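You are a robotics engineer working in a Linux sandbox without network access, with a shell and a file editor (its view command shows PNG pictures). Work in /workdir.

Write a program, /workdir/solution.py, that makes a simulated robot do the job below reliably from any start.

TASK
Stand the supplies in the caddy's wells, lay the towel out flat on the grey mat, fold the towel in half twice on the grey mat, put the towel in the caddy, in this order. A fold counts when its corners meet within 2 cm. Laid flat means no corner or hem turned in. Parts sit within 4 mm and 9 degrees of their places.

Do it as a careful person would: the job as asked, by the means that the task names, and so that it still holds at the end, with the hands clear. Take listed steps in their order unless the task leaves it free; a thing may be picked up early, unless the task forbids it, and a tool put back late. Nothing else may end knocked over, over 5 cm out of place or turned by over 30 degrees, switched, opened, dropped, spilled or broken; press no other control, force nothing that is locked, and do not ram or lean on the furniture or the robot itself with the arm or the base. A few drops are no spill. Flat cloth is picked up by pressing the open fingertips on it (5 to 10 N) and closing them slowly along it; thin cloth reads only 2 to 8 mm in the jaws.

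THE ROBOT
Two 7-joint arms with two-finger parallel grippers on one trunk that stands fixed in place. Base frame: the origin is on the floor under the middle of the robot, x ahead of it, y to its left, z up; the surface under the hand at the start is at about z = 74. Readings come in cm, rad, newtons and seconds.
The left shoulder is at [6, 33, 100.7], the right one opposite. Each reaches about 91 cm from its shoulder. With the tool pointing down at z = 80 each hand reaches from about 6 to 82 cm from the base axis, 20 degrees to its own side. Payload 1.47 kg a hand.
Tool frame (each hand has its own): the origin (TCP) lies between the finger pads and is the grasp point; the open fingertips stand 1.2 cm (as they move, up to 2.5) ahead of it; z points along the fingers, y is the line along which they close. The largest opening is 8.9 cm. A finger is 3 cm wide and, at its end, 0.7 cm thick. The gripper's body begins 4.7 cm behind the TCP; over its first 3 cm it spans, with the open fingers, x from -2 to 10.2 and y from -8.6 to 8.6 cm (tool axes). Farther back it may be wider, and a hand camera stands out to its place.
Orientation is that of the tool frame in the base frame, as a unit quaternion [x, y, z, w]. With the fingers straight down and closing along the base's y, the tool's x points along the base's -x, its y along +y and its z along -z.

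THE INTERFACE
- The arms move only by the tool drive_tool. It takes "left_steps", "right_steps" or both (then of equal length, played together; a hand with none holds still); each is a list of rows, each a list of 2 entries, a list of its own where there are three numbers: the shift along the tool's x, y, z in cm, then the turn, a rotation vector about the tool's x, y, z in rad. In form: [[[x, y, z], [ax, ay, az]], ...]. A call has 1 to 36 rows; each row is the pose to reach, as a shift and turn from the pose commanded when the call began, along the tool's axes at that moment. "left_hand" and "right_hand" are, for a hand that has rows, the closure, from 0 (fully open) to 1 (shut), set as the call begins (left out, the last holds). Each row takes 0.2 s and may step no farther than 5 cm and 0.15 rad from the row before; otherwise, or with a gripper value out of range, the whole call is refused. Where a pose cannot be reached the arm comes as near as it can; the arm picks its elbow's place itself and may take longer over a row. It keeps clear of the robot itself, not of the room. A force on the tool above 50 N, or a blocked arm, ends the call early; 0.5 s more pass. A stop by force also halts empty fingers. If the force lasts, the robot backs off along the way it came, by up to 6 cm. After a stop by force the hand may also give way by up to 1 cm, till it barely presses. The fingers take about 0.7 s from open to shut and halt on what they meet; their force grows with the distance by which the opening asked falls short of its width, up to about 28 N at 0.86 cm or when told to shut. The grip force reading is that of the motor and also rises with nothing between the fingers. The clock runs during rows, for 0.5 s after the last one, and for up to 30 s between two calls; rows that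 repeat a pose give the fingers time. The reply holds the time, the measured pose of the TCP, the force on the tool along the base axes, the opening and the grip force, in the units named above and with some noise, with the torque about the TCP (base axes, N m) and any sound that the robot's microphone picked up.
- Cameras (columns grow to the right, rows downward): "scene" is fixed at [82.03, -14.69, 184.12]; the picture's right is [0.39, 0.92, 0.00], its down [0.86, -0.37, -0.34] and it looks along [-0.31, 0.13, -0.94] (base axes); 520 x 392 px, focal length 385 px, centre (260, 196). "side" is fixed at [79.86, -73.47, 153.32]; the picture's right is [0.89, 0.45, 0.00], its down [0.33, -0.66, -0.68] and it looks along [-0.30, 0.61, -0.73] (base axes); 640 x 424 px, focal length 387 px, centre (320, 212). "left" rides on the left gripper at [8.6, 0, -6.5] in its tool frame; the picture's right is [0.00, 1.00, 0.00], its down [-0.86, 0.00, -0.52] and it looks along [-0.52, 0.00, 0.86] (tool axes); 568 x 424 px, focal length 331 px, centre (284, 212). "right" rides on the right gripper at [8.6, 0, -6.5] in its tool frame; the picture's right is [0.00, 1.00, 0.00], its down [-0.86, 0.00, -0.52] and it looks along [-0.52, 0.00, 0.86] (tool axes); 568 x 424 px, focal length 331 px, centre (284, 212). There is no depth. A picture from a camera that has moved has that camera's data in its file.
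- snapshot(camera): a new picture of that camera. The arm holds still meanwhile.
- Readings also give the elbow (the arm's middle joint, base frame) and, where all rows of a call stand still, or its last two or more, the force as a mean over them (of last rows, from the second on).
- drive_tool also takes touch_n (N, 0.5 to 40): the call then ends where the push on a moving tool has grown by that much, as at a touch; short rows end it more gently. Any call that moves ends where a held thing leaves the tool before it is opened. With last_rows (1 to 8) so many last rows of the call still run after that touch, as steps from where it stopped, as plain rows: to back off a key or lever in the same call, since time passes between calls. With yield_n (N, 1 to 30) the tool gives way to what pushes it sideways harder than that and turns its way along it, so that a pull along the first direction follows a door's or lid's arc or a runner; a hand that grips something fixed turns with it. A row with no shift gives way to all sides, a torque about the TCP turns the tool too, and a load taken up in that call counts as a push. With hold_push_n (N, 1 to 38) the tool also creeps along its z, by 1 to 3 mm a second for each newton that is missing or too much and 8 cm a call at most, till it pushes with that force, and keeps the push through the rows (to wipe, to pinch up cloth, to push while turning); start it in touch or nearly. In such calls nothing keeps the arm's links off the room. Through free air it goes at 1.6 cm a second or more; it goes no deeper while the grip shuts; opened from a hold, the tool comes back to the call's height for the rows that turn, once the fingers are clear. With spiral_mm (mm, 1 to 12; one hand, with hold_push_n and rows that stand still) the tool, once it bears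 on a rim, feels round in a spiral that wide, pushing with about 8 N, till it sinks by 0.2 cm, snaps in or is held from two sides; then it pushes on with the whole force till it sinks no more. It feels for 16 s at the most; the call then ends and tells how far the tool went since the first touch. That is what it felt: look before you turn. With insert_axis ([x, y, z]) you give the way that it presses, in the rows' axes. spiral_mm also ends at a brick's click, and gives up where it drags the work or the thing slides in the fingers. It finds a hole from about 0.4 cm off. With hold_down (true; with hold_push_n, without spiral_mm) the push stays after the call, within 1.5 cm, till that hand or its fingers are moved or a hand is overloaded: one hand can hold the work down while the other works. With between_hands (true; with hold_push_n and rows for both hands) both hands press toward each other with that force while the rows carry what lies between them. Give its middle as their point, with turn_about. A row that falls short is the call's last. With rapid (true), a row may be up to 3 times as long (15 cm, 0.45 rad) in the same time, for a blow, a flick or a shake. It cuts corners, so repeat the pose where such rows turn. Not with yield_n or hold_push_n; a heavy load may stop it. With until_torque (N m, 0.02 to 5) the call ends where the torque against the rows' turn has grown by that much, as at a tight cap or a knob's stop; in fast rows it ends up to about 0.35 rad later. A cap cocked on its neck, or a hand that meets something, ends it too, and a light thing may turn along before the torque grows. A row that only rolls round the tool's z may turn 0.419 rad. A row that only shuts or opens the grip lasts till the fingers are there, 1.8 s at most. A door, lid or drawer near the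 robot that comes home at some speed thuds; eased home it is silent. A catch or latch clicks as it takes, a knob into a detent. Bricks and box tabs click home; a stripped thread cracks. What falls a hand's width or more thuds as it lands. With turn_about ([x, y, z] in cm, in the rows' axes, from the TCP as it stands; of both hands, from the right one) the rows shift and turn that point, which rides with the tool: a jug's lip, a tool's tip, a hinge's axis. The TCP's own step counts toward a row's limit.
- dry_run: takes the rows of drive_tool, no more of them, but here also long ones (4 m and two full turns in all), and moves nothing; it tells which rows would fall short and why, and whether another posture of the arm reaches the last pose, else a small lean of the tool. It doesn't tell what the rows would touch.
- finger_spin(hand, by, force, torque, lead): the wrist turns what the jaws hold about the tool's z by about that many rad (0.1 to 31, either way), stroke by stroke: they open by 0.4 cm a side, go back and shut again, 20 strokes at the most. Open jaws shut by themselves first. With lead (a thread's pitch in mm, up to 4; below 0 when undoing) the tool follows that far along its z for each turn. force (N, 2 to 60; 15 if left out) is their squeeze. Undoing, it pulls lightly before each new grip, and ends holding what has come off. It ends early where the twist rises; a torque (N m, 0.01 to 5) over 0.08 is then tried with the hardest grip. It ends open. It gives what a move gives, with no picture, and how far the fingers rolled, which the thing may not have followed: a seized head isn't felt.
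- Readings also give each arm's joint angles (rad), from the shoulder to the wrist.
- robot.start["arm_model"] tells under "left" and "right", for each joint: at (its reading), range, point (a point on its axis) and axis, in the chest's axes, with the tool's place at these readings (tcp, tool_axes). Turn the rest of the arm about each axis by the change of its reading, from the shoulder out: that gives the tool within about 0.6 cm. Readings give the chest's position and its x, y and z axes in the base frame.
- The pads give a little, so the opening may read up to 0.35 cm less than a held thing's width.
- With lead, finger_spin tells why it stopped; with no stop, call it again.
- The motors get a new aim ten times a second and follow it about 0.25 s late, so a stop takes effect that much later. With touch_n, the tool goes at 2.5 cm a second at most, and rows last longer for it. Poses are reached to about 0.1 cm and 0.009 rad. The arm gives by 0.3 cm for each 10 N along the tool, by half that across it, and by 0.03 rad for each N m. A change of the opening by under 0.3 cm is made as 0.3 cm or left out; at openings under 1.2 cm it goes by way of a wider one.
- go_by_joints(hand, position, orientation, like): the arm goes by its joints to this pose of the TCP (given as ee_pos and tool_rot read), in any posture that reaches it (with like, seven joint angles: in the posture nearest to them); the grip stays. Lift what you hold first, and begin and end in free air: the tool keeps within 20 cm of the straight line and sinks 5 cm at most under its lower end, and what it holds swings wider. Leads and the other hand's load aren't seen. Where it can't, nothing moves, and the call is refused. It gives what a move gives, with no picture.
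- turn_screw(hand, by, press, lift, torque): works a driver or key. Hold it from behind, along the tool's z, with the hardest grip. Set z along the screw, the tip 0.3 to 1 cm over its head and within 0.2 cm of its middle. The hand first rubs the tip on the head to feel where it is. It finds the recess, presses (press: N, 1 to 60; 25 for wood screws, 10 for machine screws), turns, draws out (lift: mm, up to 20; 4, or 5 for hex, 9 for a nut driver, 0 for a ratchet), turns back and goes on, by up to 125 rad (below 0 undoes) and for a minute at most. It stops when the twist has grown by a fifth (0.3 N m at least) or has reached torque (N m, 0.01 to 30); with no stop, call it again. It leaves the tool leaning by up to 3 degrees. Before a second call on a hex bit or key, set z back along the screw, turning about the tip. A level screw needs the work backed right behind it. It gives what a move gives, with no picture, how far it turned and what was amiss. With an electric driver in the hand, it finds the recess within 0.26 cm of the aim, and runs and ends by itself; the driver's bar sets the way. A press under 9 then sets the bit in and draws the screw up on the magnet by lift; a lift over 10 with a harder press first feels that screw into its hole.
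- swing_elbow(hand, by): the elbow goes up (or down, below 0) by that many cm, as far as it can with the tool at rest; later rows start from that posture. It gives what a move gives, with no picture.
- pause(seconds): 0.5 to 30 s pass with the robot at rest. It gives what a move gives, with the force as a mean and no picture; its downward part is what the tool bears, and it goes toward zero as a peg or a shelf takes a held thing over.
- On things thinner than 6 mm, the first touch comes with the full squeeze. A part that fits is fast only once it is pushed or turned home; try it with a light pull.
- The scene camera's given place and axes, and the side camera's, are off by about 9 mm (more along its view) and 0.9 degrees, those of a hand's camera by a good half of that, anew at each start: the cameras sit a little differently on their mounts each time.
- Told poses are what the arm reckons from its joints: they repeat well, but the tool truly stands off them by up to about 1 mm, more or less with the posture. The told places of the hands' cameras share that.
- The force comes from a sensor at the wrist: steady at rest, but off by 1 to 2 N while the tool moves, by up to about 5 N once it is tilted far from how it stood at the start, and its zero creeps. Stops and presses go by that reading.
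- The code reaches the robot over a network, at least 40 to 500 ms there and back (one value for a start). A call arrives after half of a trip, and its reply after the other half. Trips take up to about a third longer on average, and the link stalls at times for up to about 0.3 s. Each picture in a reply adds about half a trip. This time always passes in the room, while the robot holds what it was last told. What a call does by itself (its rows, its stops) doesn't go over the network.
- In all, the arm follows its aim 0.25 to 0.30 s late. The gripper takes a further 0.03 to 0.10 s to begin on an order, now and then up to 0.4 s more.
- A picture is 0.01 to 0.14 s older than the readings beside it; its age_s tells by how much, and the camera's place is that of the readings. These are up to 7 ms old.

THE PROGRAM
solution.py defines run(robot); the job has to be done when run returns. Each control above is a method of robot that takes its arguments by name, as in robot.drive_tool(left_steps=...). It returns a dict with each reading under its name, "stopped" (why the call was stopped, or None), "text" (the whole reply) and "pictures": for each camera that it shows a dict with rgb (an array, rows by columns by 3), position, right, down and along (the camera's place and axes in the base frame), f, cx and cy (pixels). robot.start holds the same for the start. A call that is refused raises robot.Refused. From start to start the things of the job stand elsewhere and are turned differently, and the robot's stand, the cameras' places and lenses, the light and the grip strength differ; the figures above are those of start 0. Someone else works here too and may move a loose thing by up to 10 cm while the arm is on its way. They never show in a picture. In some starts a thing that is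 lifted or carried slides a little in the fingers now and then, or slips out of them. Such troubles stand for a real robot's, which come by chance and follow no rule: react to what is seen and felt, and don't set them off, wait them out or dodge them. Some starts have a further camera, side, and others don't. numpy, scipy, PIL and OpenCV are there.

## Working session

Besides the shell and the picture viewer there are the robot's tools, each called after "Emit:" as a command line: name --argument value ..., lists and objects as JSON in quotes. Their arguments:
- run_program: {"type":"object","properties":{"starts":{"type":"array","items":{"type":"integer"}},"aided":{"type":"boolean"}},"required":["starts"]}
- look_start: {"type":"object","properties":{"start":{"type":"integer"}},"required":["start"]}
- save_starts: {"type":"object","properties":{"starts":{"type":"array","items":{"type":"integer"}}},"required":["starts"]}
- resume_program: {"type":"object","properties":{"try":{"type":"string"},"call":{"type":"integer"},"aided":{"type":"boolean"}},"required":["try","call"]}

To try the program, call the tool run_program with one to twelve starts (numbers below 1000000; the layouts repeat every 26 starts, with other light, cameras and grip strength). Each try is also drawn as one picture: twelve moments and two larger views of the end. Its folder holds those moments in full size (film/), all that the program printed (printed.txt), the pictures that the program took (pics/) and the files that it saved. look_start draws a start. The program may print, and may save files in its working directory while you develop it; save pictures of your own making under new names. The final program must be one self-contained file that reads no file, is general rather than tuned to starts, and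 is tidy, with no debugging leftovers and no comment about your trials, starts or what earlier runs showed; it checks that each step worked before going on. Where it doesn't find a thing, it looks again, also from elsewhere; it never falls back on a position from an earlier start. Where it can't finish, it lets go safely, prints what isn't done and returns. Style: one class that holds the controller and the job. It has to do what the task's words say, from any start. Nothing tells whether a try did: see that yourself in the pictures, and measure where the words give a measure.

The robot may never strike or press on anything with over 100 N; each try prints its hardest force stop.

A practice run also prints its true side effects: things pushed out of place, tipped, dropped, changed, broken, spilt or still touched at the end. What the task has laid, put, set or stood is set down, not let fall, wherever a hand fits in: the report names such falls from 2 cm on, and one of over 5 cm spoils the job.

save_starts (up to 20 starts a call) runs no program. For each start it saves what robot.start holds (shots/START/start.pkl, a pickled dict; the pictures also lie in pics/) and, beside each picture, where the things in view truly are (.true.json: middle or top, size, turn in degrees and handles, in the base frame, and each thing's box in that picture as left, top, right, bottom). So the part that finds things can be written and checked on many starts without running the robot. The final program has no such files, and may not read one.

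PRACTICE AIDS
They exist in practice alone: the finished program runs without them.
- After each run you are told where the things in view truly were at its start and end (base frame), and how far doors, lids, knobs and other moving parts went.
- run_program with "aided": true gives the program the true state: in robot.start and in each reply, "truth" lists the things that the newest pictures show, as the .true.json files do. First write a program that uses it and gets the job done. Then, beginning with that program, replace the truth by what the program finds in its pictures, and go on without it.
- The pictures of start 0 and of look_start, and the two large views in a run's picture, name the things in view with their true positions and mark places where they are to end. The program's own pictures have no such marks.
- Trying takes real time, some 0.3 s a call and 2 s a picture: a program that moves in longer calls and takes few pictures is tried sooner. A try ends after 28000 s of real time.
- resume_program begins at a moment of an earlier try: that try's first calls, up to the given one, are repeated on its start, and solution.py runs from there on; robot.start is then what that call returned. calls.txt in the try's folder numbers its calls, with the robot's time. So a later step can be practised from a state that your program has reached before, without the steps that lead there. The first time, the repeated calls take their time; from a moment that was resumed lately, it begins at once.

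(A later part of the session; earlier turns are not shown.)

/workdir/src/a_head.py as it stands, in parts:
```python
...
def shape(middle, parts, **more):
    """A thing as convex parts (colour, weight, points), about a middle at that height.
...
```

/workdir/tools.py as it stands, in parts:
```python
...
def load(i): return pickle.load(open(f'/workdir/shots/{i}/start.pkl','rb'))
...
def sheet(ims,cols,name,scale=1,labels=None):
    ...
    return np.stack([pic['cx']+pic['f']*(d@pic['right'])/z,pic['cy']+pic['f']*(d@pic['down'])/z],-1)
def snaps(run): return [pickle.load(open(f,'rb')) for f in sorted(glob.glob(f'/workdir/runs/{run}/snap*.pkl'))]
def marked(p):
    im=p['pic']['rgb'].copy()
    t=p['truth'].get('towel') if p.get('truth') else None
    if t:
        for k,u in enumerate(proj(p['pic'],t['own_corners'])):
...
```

Emit:
run_program --starts '[0,2,4,6,9,12,13,17,20,23,24,25]' --aided true

```text
start 0: the program ran to its end; ended at 70 s after 33 calls; force stops 0; side effects: none; picture: runs/014_start0/film.png
truly, at the start (base frame, cm): receiver battery middle [64.0, 25.1, 76.8], turned 75.0 degrees; shaft oiler middle [28.4, 35.4, 78.1], turned 17.0 degrees; spares case middle [64.1, 32.2, 76.3], turned 20.0 degrees; grease pot middle [38.4, 31.7, 76.3], turned -125.0 degrees; cell tester middle [39.4, 38.0, 77.2], turned 135.0 degrees; towel middle [72.2, 8.9, 76.3], its own corners [[72.8, 16.6, 74.3], [65.0, 8.6, 74.4], [67.0, -4.0, 74.5], [77.6, 17.6, 76.1]], 23% lying open; grey mat top [49.0, -24.2, 74.0], turned 90.0 degrees; caddy top [39.5, 10.4, 74.4], turned 90.0 degrees; pond caddy middle [39.5, 13.8, 75.5], turned -90.0 degrees; knurled nut middle [33.5, 51.0, 74.9], turned -90.0 degrees; scrap tray middle [50.5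, 51.0, 75.5], turned -90.0 degrees; chipped propeller middle [33.5, 58.0, 75.3], turned -90.0 degrees
truly, at the end (base frame, cm): receiver battery middle [64.0, 25.1, 76.8], turned 75.0 degrees; shaft oiler middle [28.4, 35.4, 78.1], turned 17.0 degrees; spares case middle [64.1, 32.2, 76.3], turned 20.0 degrees; grease pot middle [38.4, 31.7, 76.3], turned -125.0 degrees; cell tester middle [39.4, 38.0, 77.2], turned 135.0 degrees; towel middle [72.2, 8.9, 76.3], its own corners [[72.8, 16.6, 74.3], [65.0, 8.6, 74.4], [67.0, -4.0, 74.5], [77.6, 17.6, 76.1]], 23% lying open; grey mat top [49.0, -24.2, 74.0], turned 90.0 degrees; caddy top [39.5, 10.4, 74.4], turned 90.0 degrees; chipped propeller middle [33.5, 58.0, 75.3], turned -90.0 degrees; knurled nut middle [33.5, 51.0, 74.9], turned -90.0 degrees; knurled nut middle [33.5, 65.0, 74.9], turned -90.0 degrees; spinner nut middle [33.5, 71.0, 75.2], turned -90.0 degrees
[] 0.5 [0.09 0.41] 0.49 [('spar', 0.4, 0.41), ('cell', 0.4, 0.29), ('rece', 0.3, 0.59), ('grea', 0.3, 0.75), ('shaf', 0.2, 0.53)]

start 2: the program ran to its end; ended at 80 s after 33 calls; force stops 0; side effects: none; picture: runs/014_start2/film.png
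truly, at the start (base frame, cm): receiver battery middle [76.0, 39.2, 76.8], turned -83.0 degrees; shaft oiler middle [67.6, 34.7, 78.1], turned -96.0 degrees; spares case middle [47.7, 38.1, 76.3], turned -75.0 degrees; grease pot middle [33.8, 40.3, 76.3], turned 155.0 degrees; cell tester middle [57.7, 42.8, 77.2], turned 2.0 degrees; towel middle [73.2, 16.3, 76.4], its own corners [[77.3, 22.8, 74.3], [66.5, 19.3, 74.4], [63.7, 6.1, 74.5], [80.6, 22.1, 76.0]], 22% lying open; grey mat top [54.0, -19.2, 74.0], turned 90.0 degrees; caddy top [44.5, 15.4, 74.4], turned 90.0 degrees; knurled nut middle [38.5, 56.0, 74.9], turned -90.0 degrees; pond caddy middle [44.5, 18.8, 75.5], turned -90.0 degrees; chipped propeller middle [38.5, 63.0, 75.3], turned -90.0 degrees; scrap tray middle [55.5, 56.0, 75.5], turned -90.0 degrees; knurled nut middle [38.5, 70.0, 74.9], turned -90.0 degrees
truly, at the end (base frame, cm): receiver battery middle [76.0, 39.2, 76.8], turned -83.0 degrees; shaft oiler middle [67.6, 34.7, 78.1], turned -96.0 degrees; spares case middle [47.7, 38.1, 76.3], turned -75.0 degrees; grease pot middle [33.8, 40.3, 76.3], turned 155.0 degrees; cell tester middle [57.7, 42.8, 77.2], turned 2.0 degrees; towel middle [73.2, 16.3, 76.4], its own corners [[77.3, 22.8, 74.3], [66.5, 19.3, 74.4], [63.7, 6.1, 74.5], [80.6, 22.1, 76.0]], 22% lying open; grey mat top [54.0, -19.2, 74.0], turned 90.0 degrees; caddy top [44.5, 15.4, 74.4], turned 90.0 degrees; knurled nut middle [38.5, 56.0, 74.9], turned -90.0 degrees; chipped propeller middle [38.5, 63.0, 75.3], turned -90.0 degrees; knurled nut middle [38.5, 70.0, 74.9], turned -90.0 degrees; spinner nut middle [38.5, 76.0, 75.2], turned -90.0 degrees
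[] 0.82 [ 0.01 -0.08] 0.5 [('spar', 0.1, 0.72), ('cell', 0.1, 0.41), ('rece', 0.1, 0.67), ('grea', 0.1, 0.56), ('shaf', 0.1, 0.66)]

start 4: the program ran to its end; ended at 70 s after 36 calls; force stops 0; side effects: none; picture: runs/014_start4/film.png
truly, at the start (base frame, cm): receiver battery middle [51.9, 15.3, 76.8], turned 88.0 degrees; shaft oiler middle [34.5, 15.3, 78.1], turned -85.0 degrees; spares case middle [60.3, 6.3, 76.3], turned 66.0 degrees; grease pot middle [45.4, 13.5, 76.3], turned -109.0 degrees; cell tester middle [67.3, 11.6, 77.2], turned -161.0 degrees; towel middle [65.1, -12.9, 76.4], its own corners [[68.7, -5.7, 74.3], [58.6, -10.6, 74.4], [56.5, -23.7, 74.4], [71.7, -6.3, 76.7]], 22% lying open; grey mat top [49.0, -44.2, 74.0], turned 90.0 degrees; caddy top [39.5, -9.6, 74.4], turned 90.0 degrees; propeller nozzle middle [36.5, 64.0, 75.8], turned -90.0 degrees; spinner nut middle [33.5, 51.0, 75.2], turned -90.0 degrees; knurled nut middle [33.5, 45.0, 74.9], turned -90.0 degrees; chipped propeller middle [33.5, 38.0, 75.3], turned -90.0 degrees; pond caddy middle [39.5, -6.2, 75.5], turned -90.0 degrees; knurled nut middle [33.5, 31.0, 74.9], turned -90.0 degrees; scrap tray middle [50.5, 31.0, 75.5], turned -90.0 degrees; leaflet middle [75.4, 48.0, 87.3], turned -90.0 degrees
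truly, at the end (base frame, cm): receiver battery middle [51.9, 15.3, 76.8], turned 88.0 degrees; shaft oiler middle [34.5, 15.3, 78.1], turned -85.0 degrees; spares case middle [60.3, 6.3, 76.3], turned 66.0 degrees; grease pot middle [45.4, 13.5, 76.3], turned -109.0 degrees; cell tester middle [67.3, 11.6, 77.2], turned -161.0 degrees; towel middle [65.1, -12.9, 76.4], its own corners [[68.7, -5.7, 74.3], [58.6, -10.6, 74.4], [56.5, -23.7, 74.4], [71.7, -6.3, 76.7]], 22% lying open; grey mat top [49.0, -44.2, 74.0], turned 90.0 degrees; caddy top [39.5, -9.6, 74.4], turned 90.0 degrees
[] 0.89 [-0.12 -0.03] 0.58 [('spar', 0.3, 0.61), ('cell', 0.2, 0.36), ('rece', 0.3, 0.98), ('grea', 0.3, 0.81), ('shaf', 0.3, 0.83)]

start 6: the program ran to its end; ended at 66 s after 34 calls; force stops 0; side effects: none; picture: runs/014_start6/film.png
truly, at the start (base frame, cm): receiver battery middle [61.1, 63.7, 76.8], turned 93.0 degrees; shaft oiler middle [29.2, 62.3, 78.1], turned 75.0 degrees; spares case middle [67.1, 55.6, 76.3], turned 89.0 degrees; grease pot middle [47.3, 63.9, 76.3], turned 146.0 degrees; cell tester middle [24.2, 64.7, 77.2], turned 109.0 degrees; towel middle [64.2, 38.4, 76.3], its own corners [[65.7, 46.1, 74.3], [57.0, 38.9, 74.4], [58.0, 26.4, 74.4], [70.5, 46.6, 76.8]], 23% lying open; grey mat top [49.0, 5.8, 74.0], turned 90.0 degrees; caddy top [39.5, 40.4, 74.4], turned 90.0 degrees; teal t-shirt middle [47.6, -28.2, 76.6], its own corners (two of the hem, then the upper outer ends) [[42.5, -38.5, 74.2], [40.8, -21.2, 74.7], [46.5, -24.1, 74.1], [47.2, -32.8, 74.1]], the middle of its top edge [48.9, -21.3, 75.1], 22% lying open; knurled nut middle [33.5, 81.0, 74.9], turned -90.0 degrees; chipped propeller middle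 [33.5, 88.0, 75.3], turned -90.0 degrees
truly, at the end (base frame, cm): receiver battery middle [61.1, 63.7, 76.8], turned 93.0 degrees; shaft oiler middle [29.2, 62.3, 78.1], turned 75.0 degrees; spares case middle [67.1, 55.6, 76.3], turned 89.0 degrees; grease pot middle [47.3, 63.9, 76.3], turned 146.0 degrees; cell tester middle [24.2, 64.7, 77.2], turned 109.0 degrees; towel middle [64.2, 38.4, 76.3], its own corners [[65.7, 46.1, 74.3], [57.0, 38.9, 74.4], [58.0, 26.4, 74.4], [70.5, 46.6, 76.8]], 23% lying open; grey mat top [49.0, 5.8, 74.0], turned 90.0 degrees; caddy top [39.5, 40.4, 74.4], turned 90.0 degrees; folded teal t-shirt middle [45.0, -54.7, 77.1], turned -89.0 degrees; folded teal t-shirt middle [46.0, -54.3, 75.0], turned -91.0 degrees
[] 0.66 [-0.55 -0.1 ] 0.27 [('spar', 0.2, 0.7), ('cell', 0.4, 0.33), ('rece', 0.2, 0.64), ('grea', 0.3, 0.78), ('shaf', 0.3, 0.52)]

start 9: the program ran to its end; ended at 76 s after 33 calls; force stops 0; side effects: none; picture: runs/014_start9/film.png
truly, at the start (base frame, cm): receiver battery middle [52.9, 34.2, 76.8], turned 76.0 degrees; shaft oiler middle [32.2, 34.0, 78.1], turned -173.0 degrees; spares case middle [65.9, 34.5, 76.3], turned 146.0 degrees; grease pot middle [43.2, 35.3, 76.3], turned -96.0 degrees; cell tester middle [65.8, 25.4, 77.2], turned -43.0 degrees; towel middle [63.2, 8.2, 76.3], its own corners [[65.1, 15.5, 74.3], [56.0, 9.0, 74.4], [57.0, -4.5, 74.4], [69.4, 16.1, 76.4]], 23% lying open; grey mat top [49.0, -24.2, 74.0], turned 90.0 degrees; caddy top [39.5, 10.4, 74.4], turned 90.0 degrees; pond caddy middle [39.5, 13.8, 75.5], turned -90.0 degrees; knurled nut middle [33.5, 51.0, 74.9], turned -90.0 degrees; scrap tray middle [50.5, 51.0, 75.5], turned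 -90.0 degrees
truly, at the end (base frame, cm): receiver battery middle [52.9, 34.2, 76.8], turned 76.0 degrees; shaft oiler middle [32.2, 34.0, 78.1], turned -173.0 degrees; spares case middle [65.9, 34.5, 76.3], turned 146.0 degrees; grease pot middle [43.2, 35.3, 76.3], turned -96.0 degrees; cell tester middle [65.8, 25.4, 77.2], turned -43.0 degrees; towel middle [63.2, 8.2, 76.3], its own corners [[65.1, 15.5, 74.3], [56.0, 9.0, 74.4], [57.0, -4.5, 74.4], [69.4, 16.1, 76.4]], 23% lying open; grey mat top [49.0, -24.2, 74.0], turned 90.0 degrees; caddy top [39.5, 10.4, 74.4], turned 90.0 degrees; chipped propeller middle [33.5, 58.0, 75.3], turned -90.0 degrees; knurled nut middle [33.5, 51.0, 74.9], turned -90.0 degrees; knurled nut middle [33.5, 65.0, 74.9], turned -90.0 degrees; spinner nut middle [33.5, 71.0, 75.2], turned -90.0 degrees
[] 0.74 [ 0.5  -0.17] 0.35 [('spar', 0.2, 0.5), ('cell', 0.2, 0.38), ('rece', 0.3, 0.87), ('grea', 0.2, 0.81), ('shaf', 0.3, 0.92)]

start 12: the program ran to its end; ended at 76 s after 36 calls; force stops 0; side effects: none; picture: runs/014_start12/film.png
truly, at the start (base frame, cm): receiver battery middle [54.7, 12.4, 76.8], turned -6.0 degrees; shaft oiler middle [36.2, 14.7, 78.1], turned 37.0 degrees; spares case middle [72.3, 15.0, 76.3], turned 146.0 degrees; grease pot middle [63.5, 8.3, 76.3], turned -80.0 degrees; cell tester middle [43.0, 14.6, 77.2], turned 0.0 degrees; towel middle [67.4, -13.1, 76.3], its own corners [[68.9, -5.1, 74.6], [60.6, -12.6, 74.4], [61.5, -25.7, 74.4], [73.1, -4.9, 76.4]], 24% lying open; grey mat top [49.0, -44.2, 74.0], turned 90.0 degrees; caddy top [39.5, -9.6, 74.4], turned 90.0 degrees; scrap tray middle [50.5, 31.0, 75.5], turned -90.0 degrees; knurled nut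 middle [33.5, 31.0, 74.9], turned -90.0 degrees; chipped propeller middle [33.5, 38.0, 75.3], turned -90.0 degrees; pond caddy middle [39.5, -6.2, 75.5], turned -90.0 degrees; knurled nut middle [33.5, 45.0, 74.9], turned -90.0 degrees; spinner nut middle [33.5, 51.0, 75.2], turned -90.0 degrees
truly, at the end (base frame, cm): receiver battery middle [54.7, 12.4, 76.8], turned -6.0 degrees; shaft oiler middle [36.2, 14.7, 78.1], turned 37.0 degrees; spares case middle [72.3, 15.0, 76.3], turned 146.0 degrees; grease pot middle [63.5, 8.3, 76.3], turned -80.0 degrees; cell tester middle [43.0, 14.6, 77.2], turned 0.0 degrees; towel middle [67.4, -13.1, 76.3], its own corners [[68.9, -5.1, 74.6], [60.6, -12.6, 74.4], [61.5, -25.7, 74.4], [73.1, -4.9, 76.4]], 24% lying open; grey mat top [49.0, -44.2, 74.0], turned 90.0 degrees; caddy top [39.5, -9.6, 74.4], turned 90.0 degrees; propeller nozzle middle [36.5, 64.0, 75.8], turned -90.0 degrees; spinner nut middle [33.5, 51.0, 75.2], turned -90.0 degrees; knurled nut middle [33.5, 45.0, 74.9], turned -90.0 degrees; chipped propeller middle [33.5, 38.0, 75.3], turned -90.0 degrees
[] 0.83 [-0.36 -0.12] 0.48 [('spar', 0.2, 0.61), ('cell', 0.1, 0.51), ('rece', 0.2, 0.75), ('grea', 0.1, 0.49), ('shaf', 0.2, 0.79)]

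start 13: the program ran to its end; ended at 65 s after 33 calls; force stops 1, the hardest at 55 N; side effects: none; picture: runs/014_start13/film.png
truly, at the start (base frame, cm): receiver battery middle [73.6, 62.5, 76.8], turned -60.0 degrees; shaft oiler middle [46.2, 71.8, 78.1], turned 27.0 degrees; spares case middle [64.6, 73.1, 76.3], turned -6.0 degrees; grease pot middle [30.2, 72.4, 76.3], turned 103.0 degrees; cell tester middle [59.6, 66.3, 77.2], turned -99.0 degrees; towel middle [71.0, 46.9, 76.4], its own corners [[73.5, 54.3, 74.3], [63.8, 48.2, 74.4], [63.7, 35.4, 74.4], [78.1, 54.2, 76.5]], 23% lying open; grey mat top [49.0, 15.8, 74.0], turned 90.0 degrees; caddy top [39.5, 50.4, 74.4], turned 90.0 degrees; teal t-shirt middle [47.6, -18.2, 76.6], its own corners (two of the hem, then the upper outer ends) [[42.5, -28.5, 74.2], [40.8, -11.2, 74.7], [46.5, -14.1, 74.1], [47.2, -22.8, 74.1]], the middle of its top edge [48.9, -11.3, 75.1], 22% lying open; knurled nut middle [33.5, 91.0, 74.9], turned -90.0 degrees; pond caddy middle [39.5, 53.8, 75.5], turned -90.0 degrees
truly, at the end (base frame, cm): receiver battery middle [73.6, 62.5, 76.8], turned -60.0 degrees; shaft oiler middle [46.2, 71.8, 78.1], turned 27.0 degrees; spares case middle [64.6, 73.1, 76.3], turned -6.0 degrees; grease pot middle [30.2, 72.4, 76.3], turned 103.0 degrees; cell tester middle [59.6, 66.3, 77.2], turned -99.0 degrees; towel middle [71.0, 46.9, 76.4], its own corners [[73.5, 54.3, 74.3], [63.8, 48.2, 74.4], [63.7, 35.4, 74.4], [78.1, 54.2, 76.5]], 23% lying open; grey mat top [49.0, 15.8, 74.0], turned 90.0 degrees; caddy top [39.5, 50.4, 74.4], turned 90.0 degrees; folded teal t-shirt middle [45.0, -44.7, 77.1], turned -89.0 degrees; folded teal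 t-shirt middle [46.0, -44.3, 75.0], turned -91.0 degrees
['FORCE'] 0.63 [0.41 0.71] 0.28 [('spar', 0.4, 0.8), ('cell', 0.4, 0.35), ('rece', 0.3, 0.59), ('grea', 0.4, 0.41), ('shaf', 0.4, 0.86)]

start 17: the program ran to its end; ended at 70 s after 33 calls; force stops 4, the hardest at 56 N; side effects: none; picture: runs/014_start17/film.png
truly, at the start (base frame, cm): receiver battery middle [34.8, 77.3, 76.8], turned -58.0 degrees; shaft oiler middle [25.4, 77.6, 78.1], turned 58.0 degrees; spares case middle [27.4, 84.1, 76.3], turned -122.0 degrees; grease pot middle [44.6, 78.5, 76.3], turned 81.0 degrees; cell tester middle [76.6, 65.1, 77.2], turned -142.0 degrees; towel middle [71.1, 51.2, 76.3], its own corners [[68.9, 59.3, 74.3], [64.1, 48.9, 74.4], [70.7, 37.2, 74.4], [74.1, 61.2, 76.2]], 23% lying open; grey mat top [49.0, 20.8, 74.0], turned 90.0 degrees; caddy top [39.5, 55.4, 74.4], turned 90.0 degrees; teal t-shirt middle [47.6, -13.2, 76.6], its own corners (two of the hem, then the upper outer ends) [[42.5, -23.5, 74.2], [40.8, -6.2, 74.7], [46.5, -9.1, 74.1], [47.2, -17.8, 74.1]], the middle of its top edge [48.9, -6.3, 75.1], 22% lying open
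truly, at the end (base frame, cm): receiver battery middle [34.8, 77.3, 76.8], turned -58.0 degrees; shaft oiler middle [25.4, 77.6, 78.1], turned 58.0 degrees; spares case middle [27.4, 84.1, 76.3], turned -122.0 degrees; grease pot middle [44.6, 78.5, 76.3], turned 81.0 degrees; cell tester middle [76.6, 65.1, 77.2], turned -142.0 degrees; towel middle [71.1, 51.2, 76.3], its own corners [[68.9, 59.3, 74.3], [64.1, 48.9, 74.4], [70.7, 37.2, 74.4], [74.1, 61.2, 76.2]], 23% lying open; grey mat top [49.0, 20.8, 74.0], turned 90.0 degrees; caddy top [39.5, 55.4, 74.4], turned 90.0 degrees; folded teal t-shirt middle [45.0, -39.7, 77.1], turned -89.0 degrees; folded teal t-shirt middle [46.0, -39.3, 75.0], turned -91.0 degrees
['FORCE', 'FORCE', 'FORCE'] 0.67 [ 0.08 -0.27] 0.48 [('spar', 0.2, 0.58), ('cell', 24.1, 0.28), ('rece', 0.1, 0.62), ('grea', 0.1, 0.86), ('shaf', 0.1, 0.65)]

start 20: the program ran to its end; ended at 77 s after 36 calls; force stops 0; side effects: none; picture: runs/014_start20/film.png
truly, at the start (base frame, cm): receiver battery middle [62.4, 5.2, 76.8], turned 92.0 degrees; shaft oiler middle [29.1, 2.7, 78.1], turned -62.0 degrees; spares case middle [55.0, 3.0, 76.3], turned -164.0 degrees; grease pot middle [39.8, 5.1, 76.3], turned 91.0 degrees; cell tester middle [46.9, 2.3, 77.2], turned 133.0 degrees; towel middle [68.8, -21.1, 76.4], its own corners [[70.8, -13.6, 74.3], [61.6, -20.3, 74.5], [61.8, -33.4, 74.6], [75.1, -13.4, 76.4]], 22% lying open; grey mat top [49.0, -54.2, 74.0], turned 90.0 degrees; caddy top [39.5, -19.6, 74.4], turned 90.0 degrees; pond caddy middle [39.5, -16.2, 75.5], turned -90.0 degrees; scrap tray middle [50.5, 21.0, 75.5], turned -90.0 degrees; knurled nut middle [33.5, 21.0, 74.9], turned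 -90.0 degrees; chipped propeller middle [33.5, 28.0, 75.3], turned -90.0 degrees
truly, at the end (base frame, cm): receiver battery middle [62.4, 5.2, 76.8], turned 92.0 degrees; shaft oiler middle [29.1, 2.7, 78.1], turned -62.0 degrees; spares case middle [55.0, 3.0, 76.3], turned -164.0 degrees; grease pot middle [39.8, 5.1, 76.3], turned 91.0 degrees; cell tester middle [46.9, 2.3, 77.2], turned 133.0 degrees; towel middle [68.8, -21.1, 76.4], its own corners [[70.8, -13.6, 74.3], [61.6, -20.3, 74.5], [61.8, -33.4, 74.6], [75.1, -13.4, 76.4]], 22% lying open; grey mat top [49.0, -54.2, 74.0], turned 90.0 degrees; caddy top [39.5, -19.6, 74.4], turned 90.0 degrees; propeller nozzle middle [36.5, 54.0, 75.8], turned -90.0 degrees; spinner nut middle [33.5, 41.0, 75.2], turned -90.0 degrees; knurled nut middle [33.5, 35.0, 74.9], turned -90.0 degrees
[] 0.86 [-0.04 -0.05] 0.49 [('spar', 0.1, 0.72), ('cell', 0.1, 0.56), ('rece', 0.1, 0.58), ('grea', 0.3, 0.65), ('shaf', 0.2, 0.49)]

start 23: the program ran to its end; ended at 69 s after 34 calls; force stops 0; side effects: none; picture: runs/014_start23/film.png
truly, at the start (base frame, cm): receiver battery middle [59.0, 27.3, 76.8], turned 50.0 degrees; shaft oiler middle [32.4, 28.6, 78.1], turned -119.0 degrees; spares case middle [64.8, 36.2, 76.3], turned 104.0 degrees; grease pot middle [71.7, 21.0, 76.3], turned -38.0 degrees; cell tester middle [49.4, 31.0, 77.2], turned 136.0 degrees; towel middle [70.1, 3.5, 76.3], its own corners [[71.5, 11.1, 74.3], [63.5, 4.0, 74.3], [64.6, -9.9, 74.6], [76.4, 11.8, 76.8]], 23% lying open; grey mat top [54.0, -29.2, 74.0], turned 90.0 degrees; caddy top [44.5, 5.4, 74.4], turned 90.0 degrees; pond caddy middle [44.5, 8.8, 75.5], turned -90.0 degrees; spinner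 nut middle [38.5, 66.0, 75.2], turned -90.0 degrees; knurled nut middle [38.5, 60.0, 74.9], turned -90.0 degrees; chipped propeller middle [38.5, 53.0, 75.3], turned -90.0 degrees; propeller nozzle middle [41.5, 79.0, 75.8], turned -90.0 degrees; knurled nut middle [38.5, 46.0, 74.9], turned -90.0 degrees
truly, at the end (base frame, cm): receiver battery middle [59.0, 27.3, 76.8], turned 50.0 degrees; shaft oiler middle [32.4, 28.6, 78.1], turned -119.0 degrees; spares case middle [64.8, 36.2, 76.3], turned 104.0 degrees; grease pot middle [71.7, 21.0, 76.3], turned -38.0 degrees; cell tester middle [49.4, 31.0, 77.2], turned 136.0 degrees; towel middle [70.1, 3.5, 76.3], its own corners [[71.5, 11.1, 74.3], [63.5, 4.0, 74.3], [64.6, -9.9, 74.6], [76.4, 11.8, 76.8]], 23% lying open; grey mat top [54.0, -29.2, 74.0], turned 90.0 degrees; caddy top [44.5, 5.4, 74.4], turned 90.0 degrees; chipped propeller middle [38.5, 53.0, 75.3], turned -90.0 degrees; knurled nut middle [38.5, 60.0, 74.9], turned -90.0 degrees; spinner nut middle [38.5, 66.0, 75.2], turned -90.0 degrees; knurled nut middle [38.5, 46.0, 74.9], turned -90.0 degrees
[] 0.81 [-0.05 -0.04] 0.59 [('spar', 0.1, 0.6), ('cell', 0.1, 0.59), ('rece', 0.1, 0.73), ('grea', 0.1, 0.46), ('shaf', 0.1, 0.76)]

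start 24: the program ran to its end; ended at 72 s after 32 calls; force stops 0; side effects: none; picture: runs/014_start24/film.png
truly, at the start (base frame, cm): receiver battery middle [42.6, 68.4, 76.8], turned 73.0 degrees; shaft oiler middle [68.6, 69.6, 78.1], turned 29.0 degrees; spares case middle [51.7, 69.2, 76.3], turned -165.0 degrees; grease pot middle [32.8, 69.9, 76.3], turned -82.0 degrees; cell tester middle [64.8, 60.4, 77.2], turned -27.0 degrees; towel middle [71.5, 43.2, 76.4], its own corners [[75.4, 49.6, 74.5], [64.8, 45.9, 74.4], [62.1, 32.8, 74.4], [79.5, 48.7, 76.0]], 23% lying open; grey mat top [54.0, 10.8, 74.0], turned 90.0 degrees; caddy top [44.5, 45.4, 74.4], turned 90.0 degrees; knurled nut middle [38.5, 86.0, 74.9], turned -90.0 degrees; teal t-shirt middle [52.6, -23.3, 76.6], its own corners (two of the hem, then the upper outer ends) [[47.4, -33.5, 74.2], [45.8, -16.2, 74.7], [51.5, -19.2, 74.1], [52.2, -27.8, 74.1]], the middle of its top edge [53.9, -16.3, 75.1], 22% lying open; chipped propeller middle [38.5, 93.0, 75.3], turned -90.0 degrees
truly, at the end (base frame, cm): receiver battery middle [42.6, 68.4, 76.8], turned 73.0 degrees; shaft oiler middle [68.6, 69.6, 78.1], turned 29.0 degrees; spares case middle [51.7, 69.2, 76.3], turned -165.0 degrees; grease pot middle [32.8, 69.9, 76.3], turned -82.0 degrees; cell tester middle [64.8, 60.4, 77.2], turned -27.0 degrees; towel middle [71.5, 43.2, 76.4], its own corners [[75.4, 49.6, 74.5], [64.8, 45.9, 74.4], [62.1, 32.8, 74.4], [79.5, 48.7, 76.0]], 23% lying open; grey mat top [54.0, 10.8, 74.0], turned 90.0 degrees; caddy top [44.5, 45.4, 74.4], turned 90.0 degrees; folded teal t-shirt middle [50.0, -49.7, 77.1], turned -89.0 degrees
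[] 0.84 [-0.2  -0.07] 0.41 [('spar', 0.2, 0.66), ('cell', 0.1, 0.43), ('rece', 0.3, 0.54), ('grea', 0.2, 0.52), ('shaf', 0.2, 1.0)]

start 25: the program ran to its end; ended at 66 s after 33 calls; force stops 0; side effects: none; picture: runs/014_start25/film.png
truly, at the start (base frame, cm): receiver battery middle [48.6, 0.6, 76.8], turned 14.0 degrees; shaft oiler middle [37.5, 3.7, 78.1], turned -2.0 degrees; spares case middle [66.7, -1.1, 76.3], turned 2.0 degrees; grease pot middle [79.6, -7.2, 76.3], turned -75.0 degrees; cell tester middle [33.1, -1.5, 77.2], turned -175.0 degrees; towel middle [73.2, -25.7, 76.4], its own corners [[74.4, -18.1, 74.3], [66.1, -25.5, 74.4], [66.8, -38.0, 74.5], [79.1, -17.0, 76.7]], 23% lying open; grey mat top [54.0, -59.2, 74.0], turned 90.0 degrees; caddy top [44.5, -24.6, 74.4], turned 90.0 degrees; propeller nozzle middle [41.5, 49.0, 75.8], turned -90.0 degrees; spinner nut middle [38.5, 36.0, 75.2], turned -90.0 degrees; knurled nut middle [38.5, 30.0, 74.9], turned -90.0 degrees; pond caddy middle [44.5, -21.2, 75.5], turned -90.0 degrees; chipped propeller middle [38.5, 23.0, 75.3], turned -90.0 degrees
truly, at the end (base frame, cm): receiver battery middle [48.6, 0.6, 76.8], turned 14.0 degrees; shaft oiler middle [37.5, 3.7, 78.1], turned -2.0 degrees; spares case middle [66.7, -1.1, 76.3], turned 2.0 degrees; grease pot middle [79.6, -7.2, 76.3], turned -75.0 degrees; cell tester middle [33.1, -1.5, 77.2], turned -175.0 degrees; towel middle [73.2, -25.7, 76.4], its own corners [[74.4, -18.1, 74.3], [66.1, -25.5, 74.4], [66.8, -38.0, 74.5], [79.1, -17.0, 76.7]], 23% lying open; grey mat top [54.0, -59.2, 74.0], turned 90.0 degrees; caddy top [44.5, -24.6, 74.4], turned 90.0 degrees; propeller nozzle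 middle [41.5, 49.0, 75.8], turned -90.0 degrees; spinner nut middle [38.5, 36.0, 75.2], turned -90.0 degrees
[] 0.62 [-0.37  0.26] 0.29 [('spar', 0.2, 0.82), ('cell', 0.3, 0.31), ('rece', 0.2, 0.63), ('grea', 0.3, 0.27), ('shaf', 0.1, 0.48)]
```

```bash
cd /workdir && for s in 13 17; do echo == $s; grep -n -B4 -A3 -i "limit" runs/014_start$s/log.txt | cut -c1-250 | head -60; done; tail -1 runs/014_start0/log.txt; grep SNAP runs/014_start0/log.txt | cut -c1-70
```

```text
== 13
17- drive r n=1 t=20 o=8.90>8.87 [ 25.37 -56.43  35.98   2.29  -0.02  -0.03] F [ 6.9 13.1 -0.5] q [-0.9 -0.6  0.   2.1 -0.   1.6 -0. ] 
18- SNAP 3 right run/prepare wall=29 
19- drive r n=10 t=22 o=8.90>8.87 [ 25.04 -57.    36.13   3.54   0.01  -0.02] F [-0.7  0.6  0.2] q [-0.6 -0.6 -0.2  2.1 -0.1  1.6 -1.2] 
20- SNAP 4 right run/prepare wall=33 
21: drive r n=20 t=26 o=8.90>8.87 [ 26.47 -55.57  35.75   1.84  -0.08  -0.12] F [-0.3 -0.1 -0.5] q [-1.  -0.6  0.2  2.1 -0.   1.6  0.5] stopped in row 16 (right hand): the force on the tool passed its limit at 55 N (the readings are from after th
22- SNAP 5 right run/prepare wall=40 
23->set_mount right [{'position': array([ 37.42,   3.01, 109.,{'position': array([ 31.1 , -62.74, 119.,{'position': array([ 32.84, -53.58, 118.,{'position': array([ 29.38, -62.93, 119.]
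24- >fit [pic,pic,pic,pic] array(500, 3) [(yaw0 z[0. 0. 1.]),(yaw0 z[0. 0. 1.]),(yaw0 z[0. 0. 1.]),(yaw0 z[0. 0. 1.]),(yaw0 z[0. 0. 1.])] 0.40 array(4, 6)
== 17
12-<set_mount 0.75
13- drive l n=10 t=15 o=None>8.89 [24.98 57.03 35.99  4.04  0.    0.  ] F [-0.2  0.  -0.1] q [-0.9 -0.6 -0.   2.1 -0.   1.6  0. ] 
14->go_by_joints right [ 25.   -57.    36.     2.24   0.     0.  ]
15-<go_by_joints False
16: drive r n=6 t=20 o=None>8.89 [ 31.62 -52.91  37.48   2.7   -0.03  -0.1 ] F [1.3 1.9 0.5] q [-0.7 -0.5  0.1  2.  -0.1  1.6 -0.2] stopped in row 4 (right hand): the force on the tool passed its limit at 50 N (the readings are from after the
17- drive r n=1 t=21 o=8.90>8.89 [ 31.74 -52.81  37.51   2.7   -0.02  -0.09] F [0.4 5.4 1.8] q [-0.7 -0.5  0.1  2.  -0.   1.6 -0.2] 
18- SNAP 3 right run/prepare wall=27 
19: drive r n=10 t=23 o=8.90>8.89 [ 31.63 -52.52  37.72   3.05  -0.    -0.12] F [-0.5  3.1  1.2] q [-0.6 -0.6  0.   2.1 -0.1  1.6 -0.5] stopped in row 5 (right hand): the force on the tool passed its limit at 50 N (the readings are from after the
20- SNAP 4 right run/prepare wall=31 
21- drive r n=21 t=28 o=8.90>8.89 [ 31.66 -52.54  37.7    0.45  -0.01  -0.11] F [ 0.4  0.2 -0.1] q [-1.3 -0.6  0.4  2.1  0.2  1.6  1.8] 
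22- SNAP 5 right run/prepare wall=37 
23->set_mount right [{'position': array([ 37.44,   0.93, 117.,{'position': array([ 39.59, -55.73, 120.,{'position': array([ 40.1 , -52.27, 120.,{'position': array([ 23.78, -55.4 , 121.]
24- >fit [pic,pic,pic,pic] array(500, 3) [(yaw0 z[0. 0. 1.]),(yaw0 z[0. 0. 1.]),(yaw0 z[0. 0. 1.]),(yaw0 z[0. 0. 1.]),(yaw0 z[0. 0. 1.])] 0.40 array(4, 6)
25- <fit {place=[-0.56 -0.3   0.72] turn=(yaw-0 z[ 0.   -0.01  1.  ]) score=0.72}
26-<set_mount 0.72
27: drive r n=11 t=31 o=None>8.89 [ 31.28 -52.01  37.71   1.27   0.06  -0.22] F [ 0.7  0.3 -0.8] q [-1.  -0.7  0.3  2.2  0.1  1.5  1.1] stopped in row 9 (right hand): the force on the tool passed its limit at 56 N (the readings are from after the
28->search 0.36
29-  SNAP 6 scene find_caddy/search wall=42 
30- >locate [pic] [48  0] 90
<search {place=[ 49.09 -23.79   0.  ] turn=(yaw0 z[0. 0. 1.]) score=0.49}
 SNAP 0 left run/prepare wall=6 
 SNAP 1 left run/prepare wall=11 
 SNAP 2 left run/prepare wall=18 
 SNAP 3 right run/prepare wall=31 
 SNAP 4 right run/prepare wall=36 
 SNAP 5 right run/prepare wall=43 
  SNAP 6 scene find_caddy/search wall=49 
  SNAP 7 left find_caddy/search wall=58 
  SNAP 8 left find_caddy/search wall=66 
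 SNAP 9 left run/list_supplies wall=71 
 SNAP 10 left run/list_supplies wall=75 
 SNAP 11 left run/list_supplies wall=81 
  SNAP 12 scene run/search wall=93 
  SNAP 13 right run/search wall=102 
  SNAP 14 right run/search wall=109 
```

```bash
cd /workdir && cat > tools.py.new <<'E'
E
rm tools.py.new; python3 - <<'E'
s=open('tools.py').read()
s=s.replace("def snaps(run): return [pickle.load(open(f,'rb')) for f in sorted(glob.glob(f'/workdir/runs/{run}/snap*.pkl'))]",
"""def snaps(run):
    S=[pickle.load(open(f,'rb')) for f in sorted(glob.glob(f'/workdir/runs/{run}/snap*.pkl'))]
    for p in S:
        if p['pic']['rgb'].ndim<3: p['pic']['rgb']=cv2.imdecode(p['pic']['rgb'],1)
    return S""")
open('tools.py','w').write(s)
E
cat > sh2.py <<'E'
import sys
from tools import *
# usage: sh2.py RUN start:i,j,k start:i,j  [scale] [cols]
run=sys.argv[1]; ims=[]; lab=[]; rest=[a for a in sys.argv[2:] if ':' not in a]
for a in sys.argv[2:]:
    if ':' in a:
        st,idx=a.split(':'); S=snaps(f'{run}_start{st}')
        for t in idx.split(','):
            if t.lstrip('-').isdigit(): P=[(int(t)%len(S))]
            elif '..' in t: P=range(int(t.split('..')[0]),min(len(S),int(t.split('..')[1])+1))
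            else:
                P=[i for i,p in enumerate(S) if t.split('#')[0] in p['tag']]
                if '#' in t: P=P[int(t.split('#')[1]):][:1]
            for i in P:
                im=marked(S[i]); ims.append(im[:,20:588] if im.shape[1]==640 else im); lab.append(f'{st}/{i}')
sheet(ims,int(rest[1]) if len(rest)>1 else 4,'v/a.png',float(rest[0]) if rest else .6,lab)
E
python3 sh2.py 014 17:7..14 0:7..14
```

```text
(no output)
```

View /workdir/v/a.png

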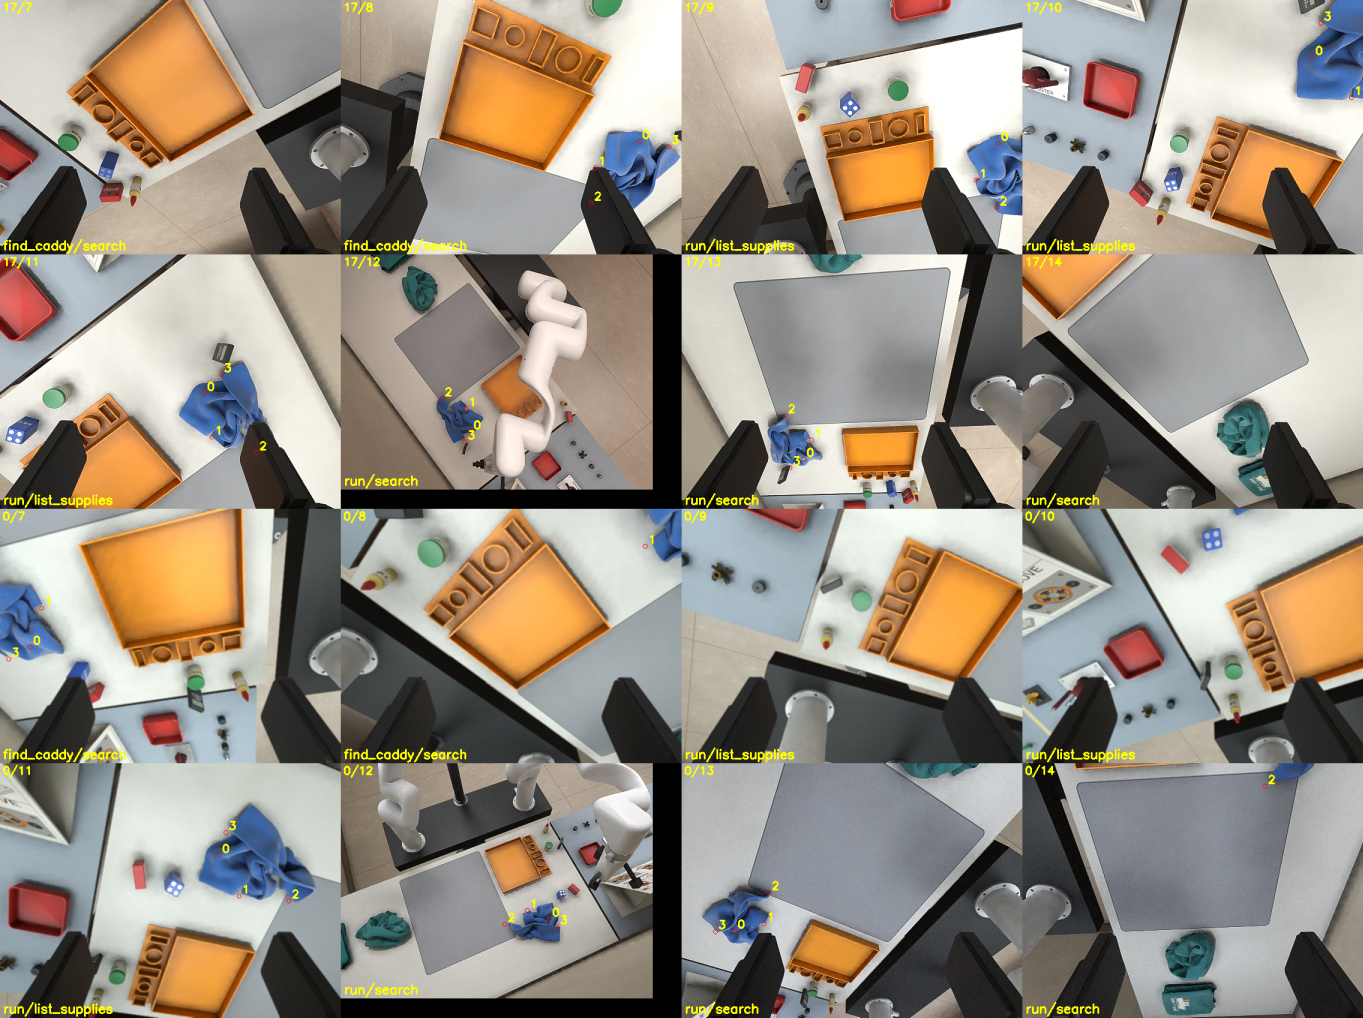

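```bash
cd /workdir && python3 - <<'E'
from tools import *
ims=[];lab=[]
for st in (17,13):
    S=snaps(f'014_start{st}')
    for i in (3,4,5): ims.append(S[i]['pic']['rgb']); lab.append(f'{st}/{i}')
for st in (17,13,6,24):
    d=load(st)['pictures']
    for c in d:
        if c in('side',): ims.append(d[c]['rgb'][:,:568]); lab.append(f'{st}{c}')
sheet(ims,3,'v/a.png',.75,lab)
E
ls runs/014_start17 runs/014_start17/film
```

```text
runs/014_start17:
calls.txt
film
film.png
log.txt
pics
printed.txt
snap000_left.pkl
snap001_left.pkl
snap002_left.pkl
snap003_right.pkl
snap004_right.pkl
snap005_right.pkl
snap006_scene.pkl
snap007_left.pkl
snap008_left.pkl
snap009_left.pkl
snap010_left.pkl
snap011_left.pkl
snap012_scene.pkl
snap013_left.pkl
snap014_left.pkl
solution.py

runs/014_start17/film:
00_0s.png
01_7s.png
02_12s.png
03_18s.png
04_28s.png
05_32s.png
06_42s.png
07_49s.png
08_57s.png
09_64s.png
10_70s.png
11_70s.png
```

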